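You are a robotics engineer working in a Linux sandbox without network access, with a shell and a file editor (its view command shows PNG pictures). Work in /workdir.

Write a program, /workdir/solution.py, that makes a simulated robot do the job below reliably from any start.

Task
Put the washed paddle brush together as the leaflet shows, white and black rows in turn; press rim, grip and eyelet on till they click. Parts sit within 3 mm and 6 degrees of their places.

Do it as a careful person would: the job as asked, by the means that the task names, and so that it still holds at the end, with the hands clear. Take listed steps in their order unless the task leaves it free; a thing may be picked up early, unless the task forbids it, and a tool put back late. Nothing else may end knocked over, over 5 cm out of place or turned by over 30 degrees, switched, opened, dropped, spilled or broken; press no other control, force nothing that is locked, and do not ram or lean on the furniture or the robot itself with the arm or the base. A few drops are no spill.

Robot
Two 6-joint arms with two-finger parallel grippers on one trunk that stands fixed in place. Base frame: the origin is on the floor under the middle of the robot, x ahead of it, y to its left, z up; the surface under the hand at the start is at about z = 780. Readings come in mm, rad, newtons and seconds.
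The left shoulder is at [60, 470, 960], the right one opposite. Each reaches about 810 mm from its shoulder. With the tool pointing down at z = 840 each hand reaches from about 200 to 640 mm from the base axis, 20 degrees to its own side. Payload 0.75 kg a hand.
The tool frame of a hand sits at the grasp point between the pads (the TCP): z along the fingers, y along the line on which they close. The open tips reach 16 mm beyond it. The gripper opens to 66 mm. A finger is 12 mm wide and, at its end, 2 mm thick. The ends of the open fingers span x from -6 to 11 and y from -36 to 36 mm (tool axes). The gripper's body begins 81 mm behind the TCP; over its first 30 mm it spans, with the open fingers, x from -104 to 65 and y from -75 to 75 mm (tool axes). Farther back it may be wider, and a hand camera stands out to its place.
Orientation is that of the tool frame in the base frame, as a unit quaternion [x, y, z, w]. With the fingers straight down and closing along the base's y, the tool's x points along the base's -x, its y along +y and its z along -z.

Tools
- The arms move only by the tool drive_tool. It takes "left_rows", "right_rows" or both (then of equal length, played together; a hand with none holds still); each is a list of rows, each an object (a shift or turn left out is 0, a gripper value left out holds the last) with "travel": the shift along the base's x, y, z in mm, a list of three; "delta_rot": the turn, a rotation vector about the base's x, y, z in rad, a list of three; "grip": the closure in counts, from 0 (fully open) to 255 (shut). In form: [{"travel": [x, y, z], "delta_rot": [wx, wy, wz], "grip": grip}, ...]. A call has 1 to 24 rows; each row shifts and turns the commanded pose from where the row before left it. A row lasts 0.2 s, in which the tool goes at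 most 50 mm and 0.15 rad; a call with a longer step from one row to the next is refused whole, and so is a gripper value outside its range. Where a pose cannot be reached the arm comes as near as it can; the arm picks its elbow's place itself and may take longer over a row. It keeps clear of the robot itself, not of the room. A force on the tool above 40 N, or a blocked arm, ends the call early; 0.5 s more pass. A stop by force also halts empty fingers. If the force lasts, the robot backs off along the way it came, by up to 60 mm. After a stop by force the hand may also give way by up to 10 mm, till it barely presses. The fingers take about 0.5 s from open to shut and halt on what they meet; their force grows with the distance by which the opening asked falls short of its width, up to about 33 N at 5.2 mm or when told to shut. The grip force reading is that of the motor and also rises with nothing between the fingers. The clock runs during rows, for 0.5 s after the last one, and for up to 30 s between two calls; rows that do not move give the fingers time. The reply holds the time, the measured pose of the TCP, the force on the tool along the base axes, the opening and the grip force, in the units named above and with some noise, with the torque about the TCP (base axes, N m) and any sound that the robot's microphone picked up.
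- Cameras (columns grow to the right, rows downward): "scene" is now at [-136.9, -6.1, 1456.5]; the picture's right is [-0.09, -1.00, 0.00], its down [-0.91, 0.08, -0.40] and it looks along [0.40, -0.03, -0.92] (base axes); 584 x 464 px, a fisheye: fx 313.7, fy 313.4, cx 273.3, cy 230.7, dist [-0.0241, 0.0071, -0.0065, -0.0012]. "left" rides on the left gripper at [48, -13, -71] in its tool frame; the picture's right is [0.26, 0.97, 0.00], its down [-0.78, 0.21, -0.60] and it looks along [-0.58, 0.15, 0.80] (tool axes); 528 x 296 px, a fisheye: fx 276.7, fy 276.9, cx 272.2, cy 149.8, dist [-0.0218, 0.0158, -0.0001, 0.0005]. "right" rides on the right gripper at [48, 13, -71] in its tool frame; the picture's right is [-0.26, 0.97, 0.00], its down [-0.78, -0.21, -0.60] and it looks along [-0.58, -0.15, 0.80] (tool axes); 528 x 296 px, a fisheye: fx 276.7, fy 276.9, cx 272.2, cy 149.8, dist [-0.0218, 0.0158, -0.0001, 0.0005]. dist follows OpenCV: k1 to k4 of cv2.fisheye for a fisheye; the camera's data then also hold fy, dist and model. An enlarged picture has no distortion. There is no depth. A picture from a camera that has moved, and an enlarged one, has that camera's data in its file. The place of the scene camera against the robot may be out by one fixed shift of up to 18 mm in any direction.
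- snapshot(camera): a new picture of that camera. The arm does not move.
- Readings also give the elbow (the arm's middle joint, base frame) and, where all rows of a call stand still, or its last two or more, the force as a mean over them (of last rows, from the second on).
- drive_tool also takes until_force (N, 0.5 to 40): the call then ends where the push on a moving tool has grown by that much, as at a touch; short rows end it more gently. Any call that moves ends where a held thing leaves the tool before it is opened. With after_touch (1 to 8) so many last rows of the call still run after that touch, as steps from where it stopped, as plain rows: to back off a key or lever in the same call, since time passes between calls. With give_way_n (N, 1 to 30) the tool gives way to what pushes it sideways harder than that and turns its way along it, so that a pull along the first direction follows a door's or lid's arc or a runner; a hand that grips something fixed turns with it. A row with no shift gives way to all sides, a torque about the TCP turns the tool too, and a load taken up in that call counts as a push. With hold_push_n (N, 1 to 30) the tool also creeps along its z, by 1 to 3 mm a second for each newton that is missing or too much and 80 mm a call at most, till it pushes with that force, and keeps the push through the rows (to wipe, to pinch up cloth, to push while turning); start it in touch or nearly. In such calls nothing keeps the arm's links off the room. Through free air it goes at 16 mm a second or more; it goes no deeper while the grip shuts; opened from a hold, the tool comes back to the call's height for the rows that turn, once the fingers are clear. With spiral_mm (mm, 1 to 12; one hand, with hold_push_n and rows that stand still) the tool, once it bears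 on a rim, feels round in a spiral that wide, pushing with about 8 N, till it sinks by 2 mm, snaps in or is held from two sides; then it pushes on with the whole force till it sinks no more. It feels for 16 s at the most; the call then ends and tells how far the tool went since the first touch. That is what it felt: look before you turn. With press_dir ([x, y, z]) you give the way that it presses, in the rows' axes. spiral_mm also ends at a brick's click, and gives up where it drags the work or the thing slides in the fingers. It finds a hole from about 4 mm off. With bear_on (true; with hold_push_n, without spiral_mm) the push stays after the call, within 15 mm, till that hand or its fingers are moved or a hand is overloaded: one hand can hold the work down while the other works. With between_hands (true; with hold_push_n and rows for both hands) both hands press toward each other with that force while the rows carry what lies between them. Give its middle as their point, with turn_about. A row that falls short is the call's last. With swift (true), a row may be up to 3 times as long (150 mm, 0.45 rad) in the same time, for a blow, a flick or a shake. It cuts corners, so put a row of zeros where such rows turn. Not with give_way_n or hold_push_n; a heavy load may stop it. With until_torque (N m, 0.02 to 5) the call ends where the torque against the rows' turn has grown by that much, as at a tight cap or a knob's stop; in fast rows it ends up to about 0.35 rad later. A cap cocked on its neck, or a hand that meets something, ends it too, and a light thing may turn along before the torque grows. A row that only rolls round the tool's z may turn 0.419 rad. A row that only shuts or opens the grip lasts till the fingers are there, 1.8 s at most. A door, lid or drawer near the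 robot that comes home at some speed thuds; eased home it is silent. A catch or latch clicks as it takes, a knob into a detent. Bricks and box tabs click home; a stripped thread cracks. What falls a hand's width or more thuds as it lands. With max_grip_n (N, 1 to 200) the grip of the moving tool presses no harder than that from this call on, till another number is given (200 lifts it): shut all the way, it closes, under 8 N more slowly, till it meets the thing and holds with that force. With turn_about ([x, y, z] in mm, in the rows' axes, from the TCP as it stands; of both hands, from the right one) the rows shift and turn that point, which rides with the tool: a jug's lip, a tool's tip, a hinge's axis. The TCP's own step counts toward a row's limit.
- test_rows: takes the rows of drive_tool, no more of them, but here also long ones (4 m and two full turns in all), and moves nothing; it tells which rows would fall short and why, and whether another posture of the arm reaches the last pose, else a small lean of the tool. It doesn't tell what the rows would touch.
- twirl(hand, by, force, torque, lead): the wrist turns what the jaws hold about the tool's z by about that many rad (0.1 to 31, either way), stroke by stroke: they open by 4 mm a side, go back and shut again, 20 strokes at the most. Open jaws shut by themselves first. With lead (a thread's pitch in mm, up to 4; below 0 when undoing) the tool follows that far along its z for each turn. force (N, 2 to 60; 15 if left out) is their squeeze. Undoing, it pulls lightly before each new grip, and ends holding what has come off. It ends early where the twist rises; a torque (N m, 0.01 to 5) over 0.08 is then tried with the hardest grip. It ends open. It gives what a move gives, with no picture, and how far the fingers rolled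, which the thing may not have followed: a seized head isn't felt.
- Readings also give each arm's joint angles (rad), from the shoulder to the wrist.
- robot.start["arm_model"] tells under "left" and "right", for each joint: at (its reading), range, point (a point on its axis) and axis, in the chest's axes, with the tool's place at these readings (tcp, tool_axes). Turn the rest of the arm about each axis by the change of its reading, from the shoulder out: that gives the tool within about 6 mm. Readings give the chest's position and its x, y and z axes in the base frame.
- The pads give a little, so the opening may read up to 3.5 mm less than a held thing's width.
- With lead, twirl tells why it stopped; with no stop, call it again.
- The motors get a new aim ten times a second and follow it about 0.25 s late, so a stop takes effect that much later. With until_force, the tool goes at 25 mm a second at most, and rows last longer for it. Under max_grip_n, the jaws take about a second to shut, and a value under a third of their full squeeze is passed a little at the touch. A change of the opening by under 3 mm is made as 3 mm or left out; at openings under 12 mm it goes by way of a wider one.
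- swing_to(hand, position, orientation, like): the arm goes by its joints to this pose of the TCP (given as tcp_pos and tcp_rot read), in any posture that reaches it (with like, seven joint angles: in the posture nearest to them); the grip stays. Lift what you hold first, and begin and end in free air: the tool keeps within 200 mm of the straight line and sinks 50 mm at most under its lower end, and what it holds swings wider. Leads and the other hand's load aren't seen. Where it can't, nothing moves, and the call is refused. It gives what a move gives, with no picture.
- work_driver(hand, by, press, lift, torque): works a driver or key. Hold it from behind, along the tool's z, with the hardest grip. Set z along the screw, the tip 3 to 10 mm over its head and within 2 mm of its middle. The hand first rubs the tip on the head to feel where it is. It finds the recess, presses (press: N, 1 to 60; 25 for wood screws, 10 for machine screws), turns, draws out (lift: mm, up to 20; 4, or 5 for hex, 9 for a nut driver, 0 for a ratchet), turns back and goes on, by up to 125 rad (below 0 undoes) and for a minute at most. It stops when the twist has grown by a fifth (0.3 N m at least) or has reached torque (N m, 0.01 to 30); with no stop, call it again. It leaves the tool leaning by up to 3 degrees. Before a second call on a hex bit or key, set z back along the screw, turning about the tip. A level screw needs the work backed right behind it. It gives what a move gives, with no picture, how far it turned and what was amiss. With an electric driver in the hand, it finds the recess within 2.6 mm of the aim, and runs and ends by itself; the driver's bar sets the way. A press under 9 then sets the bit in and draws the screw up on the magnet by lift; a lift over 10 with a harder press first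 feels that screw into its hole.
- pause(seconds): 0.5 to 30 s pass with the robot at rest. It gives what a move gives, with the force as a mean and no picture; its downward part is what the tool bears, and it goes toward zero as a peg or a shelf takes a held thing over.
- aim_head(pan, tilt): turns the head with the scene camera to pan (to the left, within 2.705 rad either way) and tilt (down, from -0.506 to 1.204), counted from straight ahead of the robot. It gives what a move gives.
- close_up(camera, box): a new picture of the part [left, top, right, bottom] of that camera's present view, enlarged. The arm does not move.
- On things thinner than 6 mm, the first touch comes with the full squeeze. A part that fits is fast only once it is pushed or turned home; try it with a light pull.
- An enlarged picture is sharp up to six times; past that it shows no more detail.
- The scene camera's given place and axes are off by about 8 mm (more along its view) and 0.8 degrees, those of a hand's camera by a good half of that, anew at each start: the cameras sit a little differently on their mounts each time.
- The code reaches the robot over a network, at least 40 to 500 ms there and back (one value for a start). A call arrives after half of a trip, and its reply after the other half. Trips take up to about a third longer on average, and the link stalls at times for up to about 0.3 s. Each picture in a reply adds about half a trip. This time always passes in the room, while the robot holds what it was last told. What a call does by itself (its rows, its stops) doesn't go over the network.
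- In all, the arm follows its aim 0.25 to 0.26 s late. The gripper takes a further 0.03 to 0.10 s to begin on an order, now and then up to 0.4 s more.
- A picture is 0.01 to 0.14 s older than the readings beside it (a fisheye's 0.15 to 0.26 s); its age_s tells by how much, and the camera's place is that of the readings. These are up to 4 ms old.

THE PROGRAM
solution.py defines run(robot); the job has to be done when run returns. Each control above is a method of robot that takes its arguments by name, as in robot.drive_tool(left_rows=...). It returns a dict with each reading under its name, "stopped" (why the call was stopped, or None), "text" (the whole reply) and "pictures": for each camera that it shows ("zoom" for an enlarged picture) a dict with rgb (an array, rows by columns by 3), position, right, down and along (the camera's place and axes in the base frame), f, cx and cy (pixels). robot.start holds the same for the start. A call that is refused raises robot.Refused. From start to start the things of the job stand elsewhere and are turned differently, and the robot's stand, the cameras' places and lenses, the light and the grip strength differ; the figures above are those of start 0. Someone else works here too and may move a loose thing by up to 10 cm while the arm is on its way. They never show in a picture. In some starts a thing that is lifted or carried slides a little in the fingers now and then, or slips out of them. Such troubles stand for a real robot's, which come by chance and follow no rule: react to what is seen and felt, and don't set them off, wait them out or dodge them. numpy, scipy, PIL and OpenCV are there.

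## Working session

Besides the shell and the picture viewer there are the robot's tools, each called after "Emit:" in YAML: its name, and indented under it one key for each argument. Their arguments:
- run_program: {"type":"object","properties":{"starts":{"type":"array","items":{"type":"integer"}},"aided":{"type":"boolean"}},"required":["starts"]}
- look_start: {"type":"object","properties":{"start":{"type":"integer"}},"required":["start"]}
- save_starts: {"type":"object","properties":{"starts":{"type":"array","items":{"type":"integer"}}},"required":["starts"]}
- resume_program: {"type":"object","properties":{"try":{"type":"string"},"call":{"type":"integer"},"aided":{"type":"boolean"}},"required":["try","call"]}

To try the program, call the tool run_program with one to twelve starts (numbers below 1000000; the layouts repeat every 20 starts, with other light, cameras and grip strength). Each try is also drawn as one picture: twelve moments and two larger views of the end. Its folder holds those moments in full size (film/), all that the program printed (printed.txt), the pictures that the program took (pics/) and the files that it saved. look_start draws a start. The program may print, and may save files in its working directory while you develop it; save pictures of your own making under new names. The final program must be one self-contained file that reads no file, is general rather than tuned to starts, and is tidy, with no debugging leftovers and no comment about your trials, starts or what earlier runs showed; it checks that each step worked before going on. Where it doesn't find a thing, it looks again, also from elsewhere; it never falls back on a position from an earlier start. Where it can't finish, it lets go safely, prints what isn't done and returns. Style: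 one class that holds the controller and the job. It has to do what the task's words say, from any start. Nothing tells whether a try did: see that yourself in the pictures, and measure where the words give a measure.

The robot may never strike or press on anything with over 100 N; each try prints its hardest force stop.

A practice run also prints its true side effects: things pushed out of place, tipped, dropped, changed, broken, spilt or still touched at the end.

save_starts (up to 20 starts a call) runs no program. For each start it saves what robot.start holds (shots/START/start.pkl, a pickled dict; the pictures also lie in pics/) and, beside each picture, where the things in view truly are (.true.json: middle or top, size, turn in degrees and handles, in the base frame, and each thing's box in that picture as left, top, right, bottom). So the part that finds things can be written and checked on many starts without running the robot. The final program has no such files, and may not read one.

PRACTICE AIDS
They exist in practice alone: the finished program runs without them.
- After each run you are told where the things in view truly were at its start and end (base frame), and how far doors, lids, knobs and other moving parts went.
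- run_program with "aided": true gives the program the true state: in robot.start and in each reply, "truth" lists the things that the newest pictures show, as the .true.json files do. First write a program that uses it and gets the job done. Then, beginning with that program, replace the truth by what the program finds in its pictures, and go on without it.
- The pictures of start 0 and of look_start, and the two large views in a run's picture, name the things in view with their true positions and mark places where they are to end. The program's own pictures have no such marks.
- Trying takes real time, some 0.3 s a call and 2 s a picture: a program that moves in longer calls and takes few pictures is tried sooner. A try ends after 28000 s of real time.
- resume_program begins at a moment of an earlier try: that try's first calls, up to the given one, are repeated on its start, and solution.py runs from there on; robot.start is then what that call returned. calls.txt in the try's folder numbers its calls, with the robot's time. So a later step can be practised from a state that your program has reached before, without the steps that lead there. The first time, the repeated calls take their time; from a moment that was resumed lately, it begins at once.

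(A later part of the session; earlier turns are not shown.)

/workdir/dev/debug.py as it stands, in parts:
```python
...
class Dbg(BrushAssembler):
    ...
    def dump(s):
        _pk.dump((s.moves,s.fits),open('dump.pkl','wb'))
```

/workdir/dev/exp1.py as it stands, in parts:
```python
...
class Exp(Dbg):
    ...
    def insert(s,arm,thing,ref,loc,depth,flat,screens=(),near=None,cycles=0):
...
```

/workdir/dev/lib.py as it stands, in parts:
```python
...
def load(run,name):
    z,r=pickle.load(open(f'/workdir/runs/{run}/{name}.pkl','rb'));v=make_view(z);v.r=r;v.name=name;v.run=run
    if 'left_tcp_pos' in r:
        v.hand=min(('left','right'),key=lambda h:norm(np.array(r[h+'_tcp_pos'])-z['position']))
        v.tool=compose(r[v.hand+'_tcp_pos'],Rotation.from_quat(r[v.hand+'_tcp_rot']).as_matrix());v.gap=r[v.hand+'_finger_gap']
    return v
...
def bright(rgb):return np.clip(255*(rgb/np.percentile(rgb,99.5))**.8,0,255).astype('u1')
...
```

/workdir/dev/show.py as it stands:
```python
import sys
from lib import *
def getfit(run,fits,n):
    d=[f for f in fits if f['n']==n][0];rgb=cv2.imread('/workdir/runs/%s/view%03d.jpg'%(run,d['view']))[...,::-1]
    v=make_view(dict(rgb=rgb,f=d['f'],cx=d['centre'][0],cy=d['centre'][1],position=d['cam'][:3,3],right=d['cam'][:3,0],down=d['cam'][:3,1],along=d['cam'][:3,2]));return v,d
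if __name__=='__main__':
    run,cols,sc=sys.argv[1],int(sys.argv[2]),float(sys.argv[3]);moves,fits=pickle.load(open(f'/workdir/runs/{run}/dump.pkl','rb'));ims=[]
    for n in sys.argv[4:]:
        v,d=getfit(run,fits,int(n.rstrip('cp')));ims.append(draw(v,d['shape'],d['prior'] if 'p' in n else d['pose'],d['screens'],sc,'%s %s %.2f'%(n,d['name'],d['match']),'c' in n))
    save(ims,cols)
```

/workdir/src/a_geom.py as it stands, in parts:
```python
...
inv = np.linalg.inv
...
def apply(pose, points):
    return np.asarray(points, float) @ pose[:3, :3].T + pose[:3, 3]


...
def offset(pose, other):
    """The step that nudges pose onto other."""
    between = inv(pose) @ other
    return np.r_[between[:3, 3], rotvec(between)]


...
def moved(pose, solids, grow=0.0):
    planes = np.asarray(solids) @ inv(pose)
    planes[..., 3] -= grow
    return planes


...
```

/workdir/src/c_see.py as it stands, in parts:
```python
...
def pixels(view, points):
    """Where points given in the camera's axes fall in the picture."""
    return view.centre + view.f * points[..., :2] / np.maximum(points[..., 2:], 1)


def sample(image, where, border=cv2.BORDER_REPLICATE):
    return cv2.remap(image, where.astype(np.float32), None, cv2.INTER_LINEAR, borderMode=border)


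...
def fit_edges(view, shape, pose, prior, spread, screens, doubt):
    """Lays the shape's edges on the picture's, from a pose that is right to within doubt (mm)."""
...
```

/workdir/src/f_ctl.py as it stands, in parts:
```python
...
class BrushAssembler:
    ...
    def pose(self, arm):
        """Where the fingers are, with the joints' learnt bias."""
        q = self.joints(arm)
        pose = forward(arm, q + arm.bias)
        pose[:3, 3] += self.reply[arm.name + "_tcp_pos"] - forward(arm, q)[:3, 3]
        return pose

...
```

View /workdir/v/a.png

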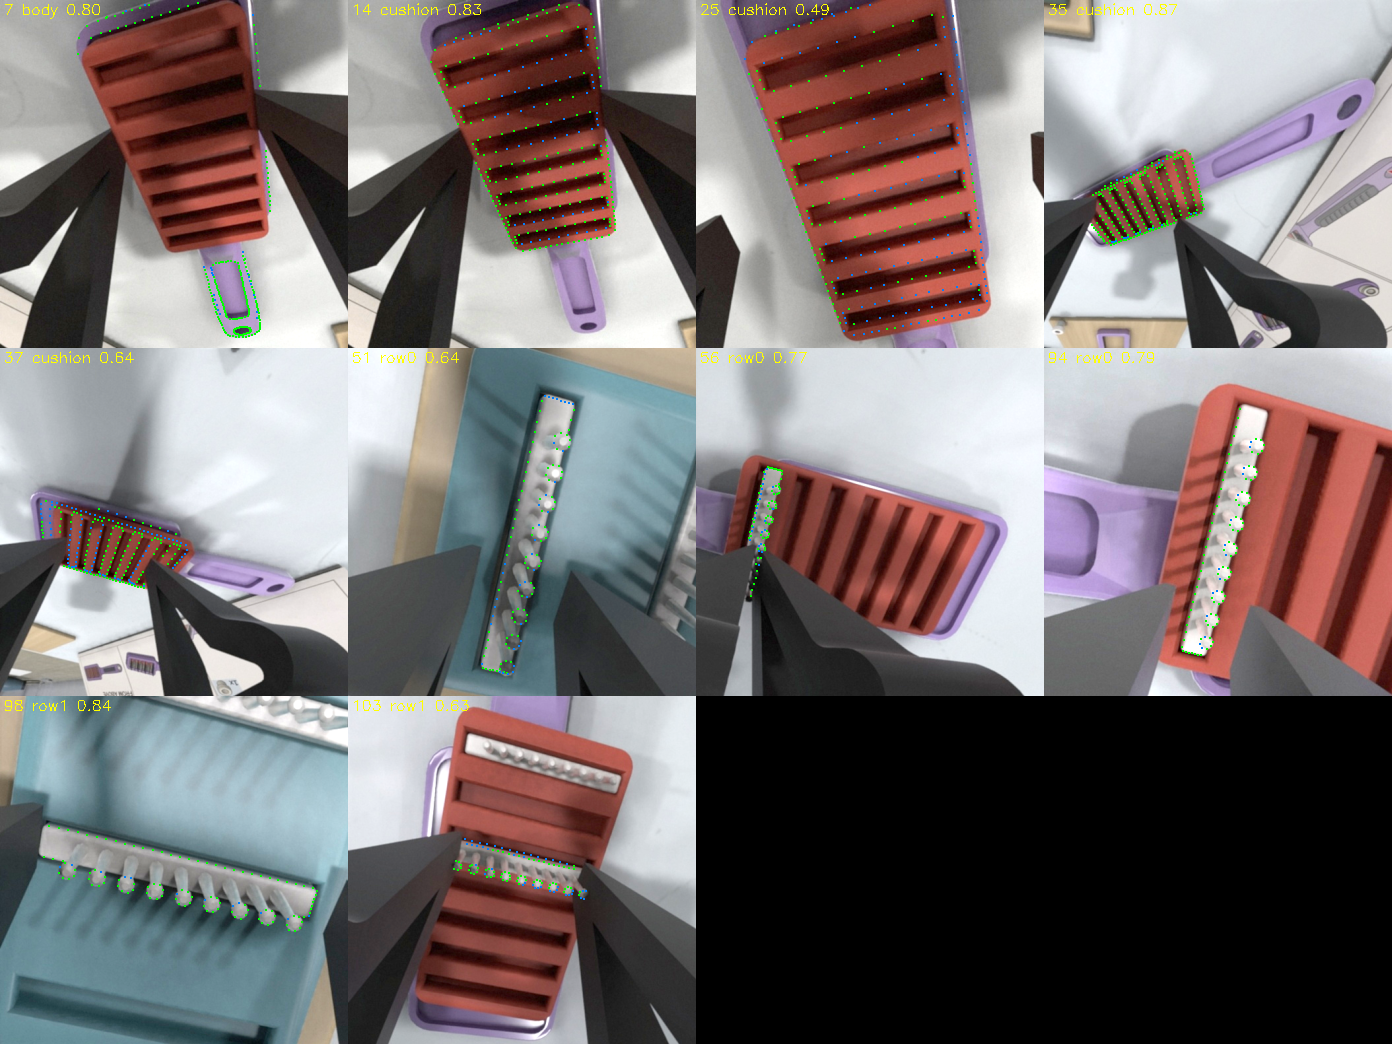

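```bash
cd /workdir && cat > dev/m_scale.py <<'E'
from lib import *
from show import getfit
def pairs(run,ns,sa=None,sb=None):
    moves,fits=pickle.load(open(f'/workdir/runs/{run}/dump.pkl','rb'));out=[]
    for n,m in ns:
        v,a=getfit(run,fits,n);_,b=getfit(run,fits,m);A=sa or a['shape'];B=sb or b['shape'];Ta,Tb=a['pose'],b['pose'];sp=np.array([8,8,8,.08,.08,.08]);F=a['screens'][:2]
        for k in range(2):
            fb=max((fit_edges(v,B,Tb,Tb,sp,np.vstack([F,moved(Ta,A.solids,-.5)]),d) for d in(.5,1,2)),key=lambda f:f.match);Tb=fb.pose
            fa=max((fit_edges(v,A,Ta,Ta,sp,np.vstack([F,moved(Tb,B.solids,.5)]),d) for d in(.5,1,2)),key=lambda f:f.match);Ta=fa.pose
        o=offset(Ta,Tb);ray=o[:3]-inv(Ta)[:3,3];out.append((o,ray,fa,fb));print(n,'%.2f %.2f | %.2f %.2f'%(fa.match,fa.share,fb.match,fb.share),np.r_[o[:3],np.degrees(o[3:])],ray.round())
    return out
def regress(out):
    A=np.vstack([np.c_[np.eye(3),o[1]] for o in out]);y=np.concatenate([o[0][:3] for o in out]);r=least_squares(lambda x:A@x-y,np.zeros(4),loss='soft_l1',f_scale=.3);print('rel',r.x[:3],'scale %.4f'%r.x[3],'res',r.fun.reshape(-1,3).std(0))
if __name__=='__main__':regress(pairs('015_start3',[(n,n+1) for n in range(32,47,2)]))
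E
python3 dev/m_scale.py
```

```text
32 0.77 0.19 | 0.79 0.85 [-13.16   0.09   8.52   0.14   3.07  -0.93] [   6.   13. -124.]
34 0.79 0.57 | 0.89 0.81 [-12.54  -0.3    8.67   0.04   4.26  -0.66] [  22.   52. -132.]
36 0.65 0.59 | 0.64 0.73 [-5.12 -0.74  8.31  1.19  3.96 -0.52] [ -14.   76. -100.]
38 0.83 0.19 | 0.73 0.76 [ 2.65 -0.09 10.   -2.64  2.27 -0.36] [ -19.    6. -142.]
40 0.75 0.57 | 0.84 0.88 [-11.59   0.16   9.09  -0.37   3.91  -0.64] [ -70.   -0. -113.]
42 0.84 0.33 | 0.75 0.80 [-10.14   2.14  10.34  -2.43   2.71   0.58] [ -74.  -46. -115.]
44 0.83 0.10 | 0.75 0.60 [-5.06  0.88  7.36 -0.65  2.1   0.9 ] [   0.  -18. -125.]
46 0.90 0.15 | 0.78 0.84 [-14.6    0.89   7.47  -0.11   2.74  -0.61] [ 67. -29. -97.]
rel [-11.91   0.49   5.95] scale -0.0225 res [5.26 0.38 0.92]
```

```bash
cd /workdir && python3 - <<'E'
import json
for s in range(20):
    T={}
    for c in ['scene','left','right']:
        for x in json.load(open(f'shots/{s}/pics/000_{c}.true.json'))['things']:T[x['name']]=x
    l=T.get('brush leaflet');b=T['brush parts board'] if 'brush parts board' in T else None
    if l and b:print(s,[round(a-c) for a,c in zip(l['centre'][:2],b['centre'])],l['size'],l['yaw'],l['tilt'],l['foot_top_z'],end=' | ')
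E
ls runs/007_start16 | tr '\n' ' ' | cut -c1-600; python3 - <<'E'
import sys;sys.path.insert(0,'/workdir/dev')
from lib import *
ims=[]
X,Y=np.meshgrid(np.arange(800,100,-1.),np.arange(450,-550,-1.),indexing='ij');P=np.stack([X,Y,X*0+780],-1);W=np.zeros(X.shape+(3,),'u1')
for k in range(6):
    v=load('007_start16','sc%d'%k);u=pixels(v,apply(inv(v.pose),P));m=((u>0)&(u<v.size-1)).all(-1);W[m]=sample(v.rgb,u)[m];print(v.size,v.f,v.pose[:3,3])
cv2.imwrite('/workdir/v/a.png',bright(W)[...,::-1])
E
```

```text
0 [292, 165] [420.0, 193.0, 265.0] -83.0 0 [780.0, 1045.0] | 2 [266, 190] [420.0, 193.0, 265.0] -92.0 0 [780.0, 1045.0] | 7 [261, 239] [420.0, 193.0, 265.0] -84.0 0 [780.0, 1045.0] | 8 [276, 219] [420.0, 193.0, 265.0] -88.0 0 [780.0, 1045.0] | 9 [277, 192] [420.0, 193.0, 265.0] -82.0 0 [780.0, 1045.0] | 11 [261, 211] [420.0, 193.0, 265.0] -95.0 0 [780.0, 1045.0] | 15 [272, 172] [420.0, 193.0, 265.0] -91.0 0 [780.0, 1045.0] | 16 [285, 157] [420.0, 193.0, 265.0] -94.0 0 [780.0, 1045.0] | 17 [266, 142] [420.0, 193.0, 265.0] -96.0 0 [780.0, 1045.0] | body0.pkl body1.pkl body2.pkl body3.pkl body4.pkl body5.pkl calls.txt cushion3.pkl cushion4.pkl cushion5.pkl eyelet0.pkl eyelet1.pkl eyelet2.pkl eyelet3.pkl film film.png fin_left0.pkl fin_left100.pkl fin_left190.pkl fin_left255.pkl fin_right0.pkl fin_right100.pkl fin_right190.pkl fin_right255.pkl grip0.pkl grip1.pkl grip2.pkl grip3.pkl hand0.pkl hand1.pkl hand2.pkl handle0.pkl handle1.pkl handle2.pkl handle3.pkl handle4.pkl handle5.pkl head1.pkl head2.pkl head3.pkl ilc_left.txt ilc_right.txt pics printed.txt rack0.pkl rack1.pkl rack2.pkl rack3.pkl rack4.pkl rack5.pkl rim0.pkl rim1.pkl rim2.pk
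[584 584] 1305.8 [-110.    -0.  1482.6]
[584 584] 1356.0 [-110.    -0.  1482.6]
[584 584] 1246.1 [-110.    -0.  1482.6]
[584 584] 1599.9 [-110.    -0.  1482.6]
[584 584] 1648.3 [-110.    -0.  1482.6]
[584 584] 1565.4 [-110.    -0.  1482.6]
```

View /workdir/v/a.png

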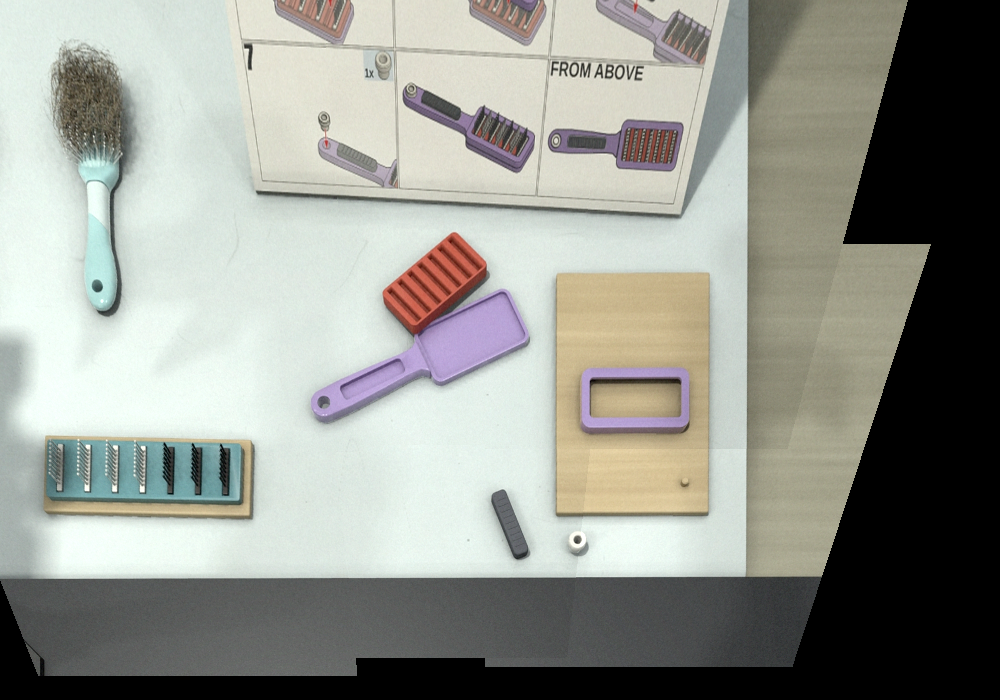

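```bash
cd /workdir; ls; ls src dev runs; wc -l src/* dev/*.py; cat build.sh
```

```text
__pycache__
build.sh
dev
list.py
pics
runs
shots
solution.py
src
start0
v
dev:
an1.py
an2.py
an3.py
an4.py
an5.py
an6.py
base.py
ctl0.py
debug.py
exp1.py
exp2.py
exp3.py
f_ctl_old.py
kin.py
lib.py
m_body.py
m_cush.py
m_fin.py
m_rest.py
m_rest2.py
m_rim.py
m_scale.py
mont.py
mv.py
pm.py
show.py
vis0.py

runs:
002_start1
003_start0
004_start0
005_start0
005_start16
005_start3
005_start6
006_start1
006_start3
007_start16
007_start3
007_start6
008_start3
009_start3
010_start3
011_start3
012_start3
013_start3
014_start3
015_start3

src:
a_geom.py
b_shapes.py
c_see.py
d_arm.py
f_ctl.py
  134 src/a_geom.py
  127 src/b_shapes.py
  207 src/c_see.py
  116 src/d_arm.py
  196 src/f_ctl.py
   14 dev/an1.py
   32 dev/an2.py
   23 dev/an3.py
   15 dev/an4.py
   10 dev/an5.py
    8 dev/an6.py
   69 dev/base.py
   26 dev/ctl0.py
   36 dev/debug.py
  108 dev/exp1.py
   24 dev/exp2.py
   20 dev/exp3.py
  165 dev/f_ctl_old.py
   28 dev/kin.py
   87 dev/lib.py
   28 dev/m_body.py
   20 dev/m_cush.py
   44 dev/m_fin.py
   21 dev/m_rest.py
   27 dev/m_rest2.py
    8 dev/m_rim.py
   14 dev/m_scale.py
   11 dev/mont.py
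   12 dev/mv.py
   10 dev/pm.py
   10 dev/show.py
  100 dev/vis0.py
 1750 total
#!/bin/bash
cd /workdir; cat src/[a-y]_*.py "$@" > solution.py; python3 -m py_compile solution.py
```

```bash
cd /workdir; cat src/a_geom.py src/b_shapes.py
```

```text
from types import SimpleNamespace

import cv2
import numpy as np
from scipy.spatial.transform import Rotation

inv = np.linalg.inv
norm = np.linalg.norm
RANDOM = np.random.default_rng(0)


# ---------------------------------------------------------------- frames

def frame(x=0.0, y=0.0, z=0.0, yaw=0.0, pitch=0.0, roll=0.0):
    """A 4 x 4 pose from a place in mm and angles in degrees."""
    pose = np.eye(4)
    pose[:3, :3] = Rotation.from_euler("ZYX", [yaw, pitch, roll], degrees=True).as_matrix()
    pose[:3, 3] = x, y, z
    return pose


def compose(place, axes):
    pose = np.eye(4)
    pose[:3, :3], pose[:3, 3] = axes, place
    return pose


def apply(pose, points):
    return np.asarray(points, float) @ pose[:3, :3].T + pose[:3, 3]


def turn(vector):
    return Rotation.from_rotvec(vector).as_matrix()


def rotvec(axes):
    return Rotation.from_matrix(axes[:3, :3]).as_rotvec()


def nudge(pose, step):
    """The pose shifted and turned in its own axes."""
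    return pose @ compose(step[:3], turn(step[3:]))


def offset(pose, other):
    """The step that nudges pose onto other."""
    between = inv(pose) @ other
    return np.r_[between[:3, 3], rotvec(between)]


def yaw_of(pose):
    return np.degrees(np.arctan2(pose[1, 0], pose[0, 0]))


def tilt_of(pose):
    return np.degrees(np.arccos(np.clip(pose[2, 2], -1, 1)))


def wrap(angle, period=360.0):
    return (angle + period / 2) % period - period / 2


def unit(vectors):
    return vectors / np.maximum(norm(vectors, axis=-1, keepdims=True), 1e-9)


# ---------------------------------------------------------------- edges and solids
# An edge sample is a row of point and tangent. A solid is six planes, negative inside.

def line(start, end, step=2.5):
    start, end = np.array(start, float), np.array(end, float)
    count = max(2, round(norm(end - start) / step))
    along = (np.arange(count)[:, None] + 0.5) / count
    return np.hstack([start + along * (end - start), np.tile(unit(end - start), (count, 1))])


def arc(x, y, z, radius, start=0, end=360, count=24):
    angle = np.radians(start + (end - start) * (np.arange(count) + 0.5) / count)
    cos, sin = np.cos(angle), np.sin(angle)
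    return np.stack([x + radius * cos, y + radius * sin, z + 0 * cos, -sin, cos, 0 * cos], 1)


def outline(x, z, a, b, radius=0.0, counts=(20, 12, 2)):
    """A rounded rectangle of half sizes a and b about (x, 0, z), counter-clockwise."""
    parts = []
    for k, (sx, sy) in enumerate([(1, 1), (-1, 1), (-1, -1), (1, -1)]):
        if k % 2:
            ends = (x + sx * a, sy * (b - radius), z), (x + sx * a, -sy * (b - radius), z)
        else:
            ends = (x + sx * (a - radius), sy * b, z), (x - sx * (a - radius), sy * b, z)
        parts.append(line(*ends, norm(np.subtract(*ends)) / counts[k % 2]))
        if radius:
            parts.append(arc(x + sx * (a - radius), sy * (b - radius), z, radius, 90 * k, 90 * k + 90, counts[2]))
    return np.vstack(parts)


def tagged(edges, hollow=False, brink=False, border=False):
    """Adds two marks: the edge is the top of a wall, and the part's colour ends at it."""
    return np.c_[edges * np.repeat([1, -1 if hollow else 1], 3), np.tile([brink, border], (len(edges), 1))]


def box(x0, x1, y0, y1, z0, z1):
    return np.array([[-1, 0, 0, x0], [1, 0, 0, -x1], [0, -1, 0, y0],
                     [0, 1, 0, -y1], [0, 0, -1, z0], [0, 0, 1, -z1]], float)


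def walls(x, a, b, inner_a, inner_b, z0, z1, corner=0.0):
    """Four solids round a rectangular hollow."""
    return [box(x - a + corner, x + a - corner, inner_b, b, z0, z1),
            box(x - a + corner, x + a - corner, -b, -inner_b, z0, z1),
            box(x + inner_a, x + a, -b + corner, b - corner, z0, z1),
            box(x - a, x - inner_a, -b + corner, b - corner, z0, z1)]


def grid(xs, ys, z):
    return np.array([(x, y, z) for x in xs for y in ys], float)


def moved(pose, solids, grow=0.0):
    planes = np.asarray(solids) @ inv(pose)
    planes[..., 3] -= grow
    return planes


def hidden(points, eye, solids):
    """Which points have a solid between them and the eye."""
    if not len(solids):
        return np.zeros(len(points), bool)
    near = solids[..., :3] @ points.T + solids[..., 3:]
    far = (solids[..., :3] @ eye + solids[..., 3])[..., None]
    cut = near / np.where(near == far, 1e-9, near - far)
    enter = np.where((near > 0) & (far <= 0), cut, 0).max(1)
    leave = np.where((near <= 0) & (far > 0), cut, 1).min(1)
    return ((enter < leave) & ~((near > 0) & (far > 0)).any(1)).any(0)


# ---------------------------------------------------------------- the parts (mm)

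TRAY_FLOOR, TRAY_TOP, HANDLE_TOP = 4.0, 7.0, 11.0
GROOVE_X, GROOVE_FLOOR, HOLE_X = -107.2, 7.0, -160.0
SLOTS, SLOT_FLOOR = 13.0 * np.arange(-3, 4), 3.5
RACK_SLOTS, RACK_FLOOR = 27.0 * np.arange(-3, 4), 11.0


def finger_shape(gap):
    """Both fingers in the tool's frame, from their tips up."""
    edges, solids = [], []
    for side in (1, -1):
        def corner(front, outer, up):
            return (5 + 0.178 * up if front else -4.9 - 0.37 * up,
                    side * (gap / 2 + (1.56 + 0.449 * up if outer else 0.098 * up - 0.14)), 16 - up)

        edges += [line(corner(*kind, 1), corner(*kind, 30), 1.6) for kind in ((1, 1), (1, 0), (0, 0))]
        edges += [line(corner(1, 0, 0), corner(1, 1, 0), 0.6), line(corner(1, 0, 0), corner(0, 0, 0), 1)]
        planes = np.array([[1, 0, 0.178, -7.85], [-1, 0, 0.37, -10.82], [0, side, 0.449, -gap / 2 - 8.74],
                           [0, -side, -0.098, gap / 2 + 1.43], [0, 0, 1, -16], [0, 0, -1, -70]])
        solids.append(planes / norm(planes[:, :3], axis=1, keepdims=True))
    return SimpleNamespace(edges=tagged(np.vstack(edges)), solids=np.array(solids), colour=None)


def make_shape(edges, solids, size, colour=None, inside=(), around=()):
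    """A part with its foot on z = 0. size: from x, to x, half width, height."""
    return SimpleNamespace(
        edges=np.vstack(edges), solids=np.array(solids), size=size, colour=colour,
        inside=np.vstack([points[:, :3] for points in inside]) if colour else None,
        around=np.vstack([points[:, :3] for points in around]) if colour else None)


def body_shape():
    """The origin lies under the middle of the tray, and the handle points along -x."""
    def beside_neck(edges):
        return edges[(edges[:, 0] > -50) | (np.abs(edges[:, 1]) > 19)]

    def handle(z, grow=0.0):
        xs, widths = (-160, -148, -135, -100, -68), np.array([13.35, 13.75, 14.1, 12.75, 11.0]) + grow
        parts = [arc(-159.8, 0, z, widths[0], 90, 270, 16)]
        for k in range(4):
            parts += [line((xs[k + 1], widths[k + 1], z), (xs[k], widths[k], z), 3.5),
                      line((xs[k], -widths[k], z), (xs[k + 1], -widths[k + 1], z), 3.5)]
        return np.vstack(parts)

    edges = [tagged(beside_neck(outline(0, 7, 52, 28.9, 9.4, (30, 14, 3))), brink=True, border=True),
             tagged(beside_neck(outline(0, 0.3, 52, 29, 9.4, (12, 6, 2)))),
             tagged(outline(0, 7, 48.55, 26, 6, (24, 14, 2)), hollow=True, brink=True),
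             tagged(outline(0, 4, 48.55, 26, 6, (10, 6, 1))),
             tagged(outline(GROOVE_X, 11, 33.2, 7.85, 4.8, (24, 5, 3)), hollow=True, brink=True),
             tagged(arc(HOLE_X, 0, 11, 6.2, count=30), hollow=True, border=True),
             tagged(handle(9.8), brink=True, border=True), tagged(handle(1.6)[::2])]
    solids = (walls(0, 51.7, 28.7, 48.55, 26, 0, 6.9, 3) + walls(GROOVE_X, 46, 11.3, 33.2, 7.85, 0, 10.4)
              + [box(-49, 49, -26, 26, 0, 4), box(-170, -53, -9, 9, 0, 9), box(-163, -90, -12.5, 12.5, 1, 7)])
    return make_shape(edges, solids, (-173, 52, 29, 11), "purple",
                      [outline(0, 7, 50.3, 27.3, 8), handle(11, -2.5)],
                      [beside_neck(outline(0, 7, 54.5, 31.5, 11)), handle(10, 2.5)])


def cushion_shape():
    edges = [tagged(outline(0, 10, 47.7, 25.3, 5.4, (30, 14, 2)), brink=True, border=True),
             tagged(outline(0, 0.2, 47.5, 25.1, 5.4, (14, 8, 1)), border=True)]
    solids = [box(-45.7, 45.7, 23, 25.1, 0, 9.9), box(-45.7, 45.7, -25.1, -23, 0, 9.9),
              box(-47.4, 47.4, -22, 22, 0, SLOT_FLOOR), box(-47.4, -42.2, -23, 23, 0, 9.9)]
    for x in SLOTS:
        edges.append(tagged(outline(x, 10, 3.2, 23, 0, (3, 10, 0)), hollow=True, brink=True))
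        solids.append(box(x + 3.2, min(x + 9.8, 47.4), -23, 23, 0, 9.9))
    return make_shape(edges, solids, (-48, 48, 25.3, 10), "red",
                      [outline(0, 10, 46, 24, 3), grid(SLOTS[1:] - 6.5, (-15, 0, 15), 10)],
                      [outline(0, z, 50.5, 28, 5) for z in (0, 10)])


def rim_shape():
    edges = [tagged(outline(0, 9.4, 52, 28.9, 9.4, (30, 14, 3)), brink=True, border=True),
             tagged(outline(0, 0, 52, 29, 9.4, (12, 6, 2))),
             tagged(outline(0, 10, 44.5, 19.4, 4.1, (30, 14, 2)), hollow=True, border=True)]
    solids = walls(0, 51.5, 28.5, 48.5, 26, 0, 9.1, 3) + walls(0, 50, 27, 44.7, 19.6, 8, 9.7, 3)
    return make_shape(edges, solids, (-52, 52, 29, 10), "purple",
                      [outline(0, 10, 50, 27, 8), outline(0, 10, 46.5, 21.5, 5)],
                      [outline(0, 10, 54.5, 31.5, 11), outline(0, 10, 42, 17, 3)])


def grip_shape():
    edges = [tagged(outline(0, 11.2, 33, 7.5, 4.9, (30, 5, 4)), brink=True, border=True),
             tagged(outline(0, 0.3, 32.8, 7.1, 4.9, (20, 4, 3)), border=True)]
    solids = [box(-30, 30, -7.1, 7.1, 0.5, 10.8), box(-32.5, 32.5, -4, 4, 0.5, 10.8)]
    return make_shape(edges, solids, (-33, 33, 7.5, 12), "dark",
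                      [outline(0, z, 31.5, 6, 3, (14, 3, 1)) for z in (2, 10)],
                      [outline(0, z, 35.5, 10, 6, (20, 5, 2)) for z in (0, 11)])


def eyelet_shape():
    circles = [(16, 8.18), (15, 9), (10.3, 9), (1.2, 6.15), (16, 4.66), (15.3, 4.02)]
    edges = [tagged(arc(0, 0, z, radius), brink=z == 15) for z, radius in circles]
    solids = ([box(4.1, 8.7, -2.3, 2.3, 10.3, 15) @ frame(yaw=yaw) for yaw in range(0, 360, 30)]
              + [box(-5.6, 5.6, -2.3, 2.3, 0, 10.3) @ frame(yaw=yaw) for yaw in range(0, 180, 45)])
    return make_shape(edges, solids, (-9, 9, 9, 16))


def rack_shape():
    edges = [tagged(outline(0, 15.8, 94.9, 27.9, 2, (40, 14, 1)), brink=True, border=True),
             tagged(outline(0, 8.3, 94.9, 27.9, 2, (20, 6, 1)), border=True)]
    edges += [tagged(outline(x, 16, 3.5, 23.45, 0, (3, 10, 0)), hollow=True, border=True) for x in RACK_SLOTS]
    return make_shape(edges, [box(-94.4, 94.4, -27.6, 27.6, 0, 15)], (-103, 103, 38, 34), "teal",
                      [outline(0, 16, 93, 26, 0, (40, 10, 0)),
                       grid(np.r_[RACK_SLOTS - 6, RACK_SLOTS + 6], (-20, -7, 7, 20), 16)],
                      [outline(0, z, 98, 31, 0, (40, 10, 0)) for z in (10, 16)]
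                      + [grid(RACK_SLOTS, range(-21, 22, 3), 16.5)])


def row_shape(white):
    """A strip along x with nine ball-tipped pins or eight tufts."""
    edges = [tagged(outline(0, 6, 22.3, 2.5, 0, (30, 8, 0)), brink=True),
             tagged(outline(0, 0, 22.3, 2.5, 0, (20, 6, 0)))]
    solids = [box(-22.3, 22.3, -2.5, 2.5, 0, 6)]
    if white:
        edges += [tagged(arc(x, 0, 22, 1.1, count=8)) for x in range(-16, 17, 4)]
    solids.append(box(-17, 17, -1, 1, 6, 20.8))
    return make_shape(edges, solids, (-22.3, 22.3, 2.5, 23 if white else 21))


def squashed(shape, scale):
    """The shape made narrower, as rubber is between the fingers."""
    return SimpleNamespace(**{**vars(shape), "edges": shape.edges * [1, scale, 1, 1, 1, 1, 1, 1],
                              "solids": shape.solids / [1, scale, 1, 1]})
```

```bash
cd /workdir; cat src/c_see.py
```

```text
# ---------------------------------------------------------------- pictures

def camera_pose(picture):
    axes = np.stack([picture["right"], picture["down"], picture["along"]], 1)
    return compose(picture["position"], Rotation.from_matrix(axes).as_matrix())


def fisheye_pixels(lens, points):
    """Where points given in the camera's axes fall in its plain picture."""
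    radius = np.maximum(norm(points[:, :2], axis=1), 1e-9)
    angle = np.arctan2(radius, points[:, 2])
    bent = angle * np.polyval([*lens["dist"][::-1], 1], angle ** 2)
    return [lens["cx"], lens["cy"]] + points[:, :2] * (bent / radius)[:, None] * [lens["f"], lens["fy"]]


def make_view(picture):
    """An enlarged picture, evenly exposed and smoothed, with its camera's data."""
    rgb = picture["rgb"].astype(np.float32)
    rgb *= 200 / max(np.percentile(rgb.max(2), 90), 20)
    return SimpleNamespace(
        rgb=picture["rgb"], f=picture["f"], centre=np.array([picture["cx"], picture["cy"]]),
        pose=camera_pose(picture), smooth=cv2.GaussianBlur(rgb, (0, 0), 0.8) + 25, size=np.array(rgb.shape[1::-1]))


def colour_score(smooth, colour):
    """From -1 to 1: how well the pixels match one of the parts' colours."""
    log = np.log(smooth)
    red, green, blue = np.moveaxis(log, -1, 0)
    if colour == "purple":
        score = np.minimum(blue - green - 0.14, 2 * (red - green - 0.02)) / 0.06
    elif colour == "red":
        score = (red - green - 0.33) / 0.12
    elif colour == "teal":
        score = (green - red - 0.2) / 0.08
    elif colour == "dark":
        score = np.minimum((4.6 - log.max(-1)) / 0.2, (0.2 - np.ptp(log, axis=-1)) / 0.06)
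    return np.clip(score, -1, 1)


def pixels(view, points):
    """Where points given in the camera's axes fall in the picture."""
    return view.centre + view.f * points[..., :2] / np.maximum(points[..., 2:], 1)


def sample(image, where, border=cv2.BORDER_REPLICATE):
    return cv2.remap(image, where.astype(np.float32), None, cv2.INTER_LINEAR, borderMode=border)


def best_step(score, spread):
    """Cross-entropy search for the step with the highest score."""
    best, root = np.zeros((1, len(spread))), np.diag(spread)
    for count in (1200, 600, 400, 400, 400, 400, 400, 400):
        centres = best[RANDOM.integers(len(best), size=count)]
        steps = np.vstack([best, centres + RANDOM.standard_normal((count, len(spread))) @ root.T])
        best = steps[np.argsort(-score(steps))[:30]]
        root = np.linalg.cholesky(0.5 * np.cov(best.T) + 0.05 * root @ root.T)
    return best[0]


def fit_colour(view, shape, pose, spread, screens):
    """A rough pose in the camera's axes: the part's colour inside its outline, and not around it."""
    score = colour_score(view.smooth[::2, ::2], shape.colour)
    rows, columns = np.mgrid[:score.shape[0]:3, :score.shape[1]:3]
    rays = np.c_[(2 * np.c_[columns.ravel(), rows.ravel()] - view.centre) / view.f, np.ones(rows.size)]
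    covered = hidden(rays * pose[2, 3] * 1.2, np.zeros(3), screens).reshape(rows.shape)
    score[cv2.resize(covered.astype(np.uint8), score.shape[::-1]) > 0] = 0
    score = cv2.GaussianBlur(score, (0, 0), view.f / pose[2, 3] * 0.4)
    prior = pose
    for scale in (1.0, 0.3):
        around = shape.around[~hidden(shape.around, inv(pose)[:3, 3], moved(np.eye(4), shape.solids, 1.0))]
        points = np.vstack([shape.inside, around])
        weights = np.r_[np.full(len(shape.inside), 1 / len(shape.inside)), np.full(len(around), -1 / len(around))]
        base = offset(prior, pose)

        def value(steps):
            local = points @ turn(steps[:, 3:]).transpose(0, 2, 1) + steps[:, None, :3]
            seen = sample(score, pixels(view, apply(pose, local)) / 2, cv2.BORDER_CONSTANT)
            return seen @ weights - 0.006 * (((steps + base) / spread) ** 2).sum(1)

        step = best_step(value, spread * scale)
        pose = nudge(pose, step)
    return pose


def fit_sweep(view, shape, poses, reach, screens):
    """A rough pose for a part without a colour: the level shift of one of the poses that meets most edges."""
    per_mm = view.f / norm(poses[0][:3, 3])
    blurred = cv2.GaussianBlur(view.smooth, (0, 0), max(0.25 * per_mm, 0.5))
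    dy, dx = (change / blurred * per_mm for change in np.gradient(blurred, axis=(0, 1)))
    tensor = np.stack([(dx * dx).sum(2), 2 * (dx * dy).sum(2), (dy * dy).sum(2)], 2).astype(np.float32)
    level = view.pose[:2, :3]
    steps = np.arange(-reach, reach + 0.1, 0.8)
    shifts = grid(steps, steps, 0)[:, :2] @ level
    found = []
    for pose in poses:
        edges = shape.edges[~hidden(shape.edges[:, :3], inv(pose)[:3, 3], moved(np.eye(4), shape.solids, -0.1))]
        seen = apply(pose, edges[:, :3])
        ty, tx = unit(pixels(view, seen + 0.1 * edges[:, 3:6] @ pose[:3, :3].T) - pixels(view, seen)).T
        values = sample(tensor, pixels(view, seen + shifts[:, None]), cv2.BORDER_CONSTANT)
        across = np.sqrt(np.abs(values[..., 0] * tx * tx - values[..., 1] * tx * ty + values[..., 2] * ty * ty))
        score = (across ** 2 / (0.5 * (values[..., 0] + values[..., 2]) + 0.5 * across ** 2 + 0.01)).mean(1)
        score[hidden(pose[:3, 3] + shifts, np.zeros(3), screens)] = 0
        found.append((score.max(), compose(pose[:3, 3] + shifts[score.argmax()], pose[:3, :3])))
    return max(found, key=lambda item: item[0])


def edge_profiles(view, shape, pose, screens, reach, stride):
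    """For the edge samples in sight: edge strength across them, and their shift for a step of the pose."""
    points, tangents = shape.edges[:, :3], shape.edges[:, 3:6]
    seen = apply(pose, points)
    where = pixels(view, seen)
    keep = ((where > 4) & (where < view.size - 5)).all(1) & ~hidden(seen, np.zeros(3), screens)
    eye = inv(pose)[:3, 3]
    keep &= ~hidden(points, eye, moved(np.eye(4), shape.solids, -0.1))
    index = np.flatnonzero(keep)
    if len(index) < 8:
        return None
    points, seen, where = points[keep], seen[keep], where[keep]
    along = unit(pixels(view, seen + 0.1 * tangents[keep] @ pose[:3, :3].T) - where)
    across = along[:, ::-1] * [1, -1]
    shifts = np.arange(-reach - 2, reach + 3) * stride
    spots = where[:, None] + across[:, None] * shifts[:, None]
    levels = sum(sample(view.smooth, spots + k * along[:, None]) for k in (-3, -1.5, 0, 1.5, 3)) / 5
    change = levels[:, 4:] - levels[:, :-4] if stride <= 0.5 else levels[:, 3:-1] - levels[:, 1:-3]
    strength = norm(change / levels.mean(1, keepdims=True), axis=2)
    slope = view.f / seen[:, 2:] * np.c_[across, -(across * seen[:, :2]).sum(1) / seen[:, 2]] @ pose[:3, :3]
    outward = np.cross(tangents[keep], [0, 0, 1])
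    brink, border = shape.edges[keep, 6:].T
    trust = 1 - 0.7 * brink * (((eye - points) * outward).sum(1) > 0)
    fading = np.zeros_like(strength)
    if shape.colour:
        colour = colour_score(levels, shape.colour)
        sign = border * np.sign((slope * outward).sum(1))
        fading = np.maximum((colour[:, :-4] - colour[:, 4:]) * sign[:, None], 0) / 2
    return SimpleNamespace(index=index, strength=strength, fading=fading, trust=trust, where=where,
                           jacobian=np.c_[slope, np.cross(points, slope)])


def nearest_edges(profile, stride, width):
    """For each sample the shift in pixels to the likeliest edge, and that edge's weight."""
    strength = profile.strength
    left, middle, right = strength[:, :-2], strength[:, 1:-1], strength[:, 2:]
    shifts = (np.arange(middle.shape[1]) - middle.shape[1] // 2) * stride
    weight = middle ** 2 / (middle ** 2 + 0.06 ** 2) * ((middle >= left) & (middle >= right))
    pick = np.argmax(weight * middle ** 0.3 * np.exp(-0.5 * (shifts / width) ** 2), 1)
    a, b, c, weight = (values[np.arange(len(pick)), pick] for values in (left, middle, right, weight))
    return shifts[pick] + np.clip(0.5 * (a - c) / np.minimum(a - 2 * b + c, -1e-6), -0.5, 0.5) * stride, weight


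def fit_edges(view, shape, pose, prior, spread, screens, doubt):
    """Lays the shape's edges on the picture's, from a pose that is right to within doubt (mm)."""
    per_mm = view.f / norm(pose[:3, 3])
    extent = np.abs(shape.edges[:, :3]).max()
    while doubt * per_mm > 2.0:
        stride = max(1.0, doubt * per_mm / 6)
        reach = int(3 * doubt * per_mm / stride) + 2
        profile = edge_profiles(view, shape, pose, screens, reach, stride)
        if profile is None:
            break
        table = profile.strength / (profile.strength + 0.12) + 1.5 * profile.fading
        table = cv2.GaussianBlur(table, (0, 1), doubt * per_mm / stride / 7) - table.mean(1, keepdims=True)
        base, rows = offset(prior, pose), np.arange(len(table))

        def value(steps):
            column = np.rint(steps @ profile.jacobian.T / stride + reach).astype(int).clip(0, 2 * reach)
            return table[rows, column].mean(1) - 0.002 * (((steps + base) / spread) ** 2).sum(1)

        step = best_step(value, np.minimum(spread, doubt * np.r_[1, 1, 1.5, np.full(3, 1.5 / extent)]))
        pose = nudge(pose, step)
        doubt /= 2.5
    match = count = 0
    for width in (3.0, 2.5, 2.0, 1.5, 1.2, 1.0):
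        profile = edge_profiles(view, shape, pose, screens, 14, 0.5)
        if profile is None:
            break
        shift, weight = nearest_edges(profile, 0.5, width)
        base, step = offset(prior, pose), np.zeros(6)
        for _ in range(4):
            rest = shift - profile.jacobian @ step
            weighted = profile.jacobian.T * (0.4 * weight * profile.trust / (1 + (rest / (0.6 * width)) ** 2) ** 2)
            step = np.linalg.solve(weighted @ profile.jacobian + np.diag(spread ** -2.0),
                                   weighted @ shift - base / spread ** 2)
        pose = nudge(pose, step)
        match, count = np.average(weight * np.exp(-0.5 * (rest / 1.2) ** 2), weights=profile.trust), len(rest)
    return SimpleNamespace(pose=pose, match=match, share=count / len(shape.edges))


def locate(view, shape, prior, spread, screens):
    """The best fit of a shape near a prior pose, both in the camera's axes."""
    doubt = spread[:3].max()
    fits = []
    for attempt in range(4):
        if doubt < 2.5:
            start, rest = prior, doubt * (1 + attempt / 2)
        elif shape.colour:
            start, rest = fit_colour(view, shape, prior, spread, screens), 1.2 + 0.4 * attempt
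        else:
            heights = [compose(prior[:3, 3] + view.pose[2, :3] * z, prior[:3, :3])
                       for z in spread[2] * np.arange(-1.5, 1.6, 0.75)]
            start, rest = fit_sweep(view, shape, heights, 2 * doubt, screens)[1], 0.7 + 0.4 * attempt
        fits.append(fit_edges(view, shape, start, prior, spread, screens, rest))
        fits.sort(key=lambda fit: -fit.match)
        if attempt and fits[1].match > fits[0].match - 0.03:
            break
    return fits[0]
```

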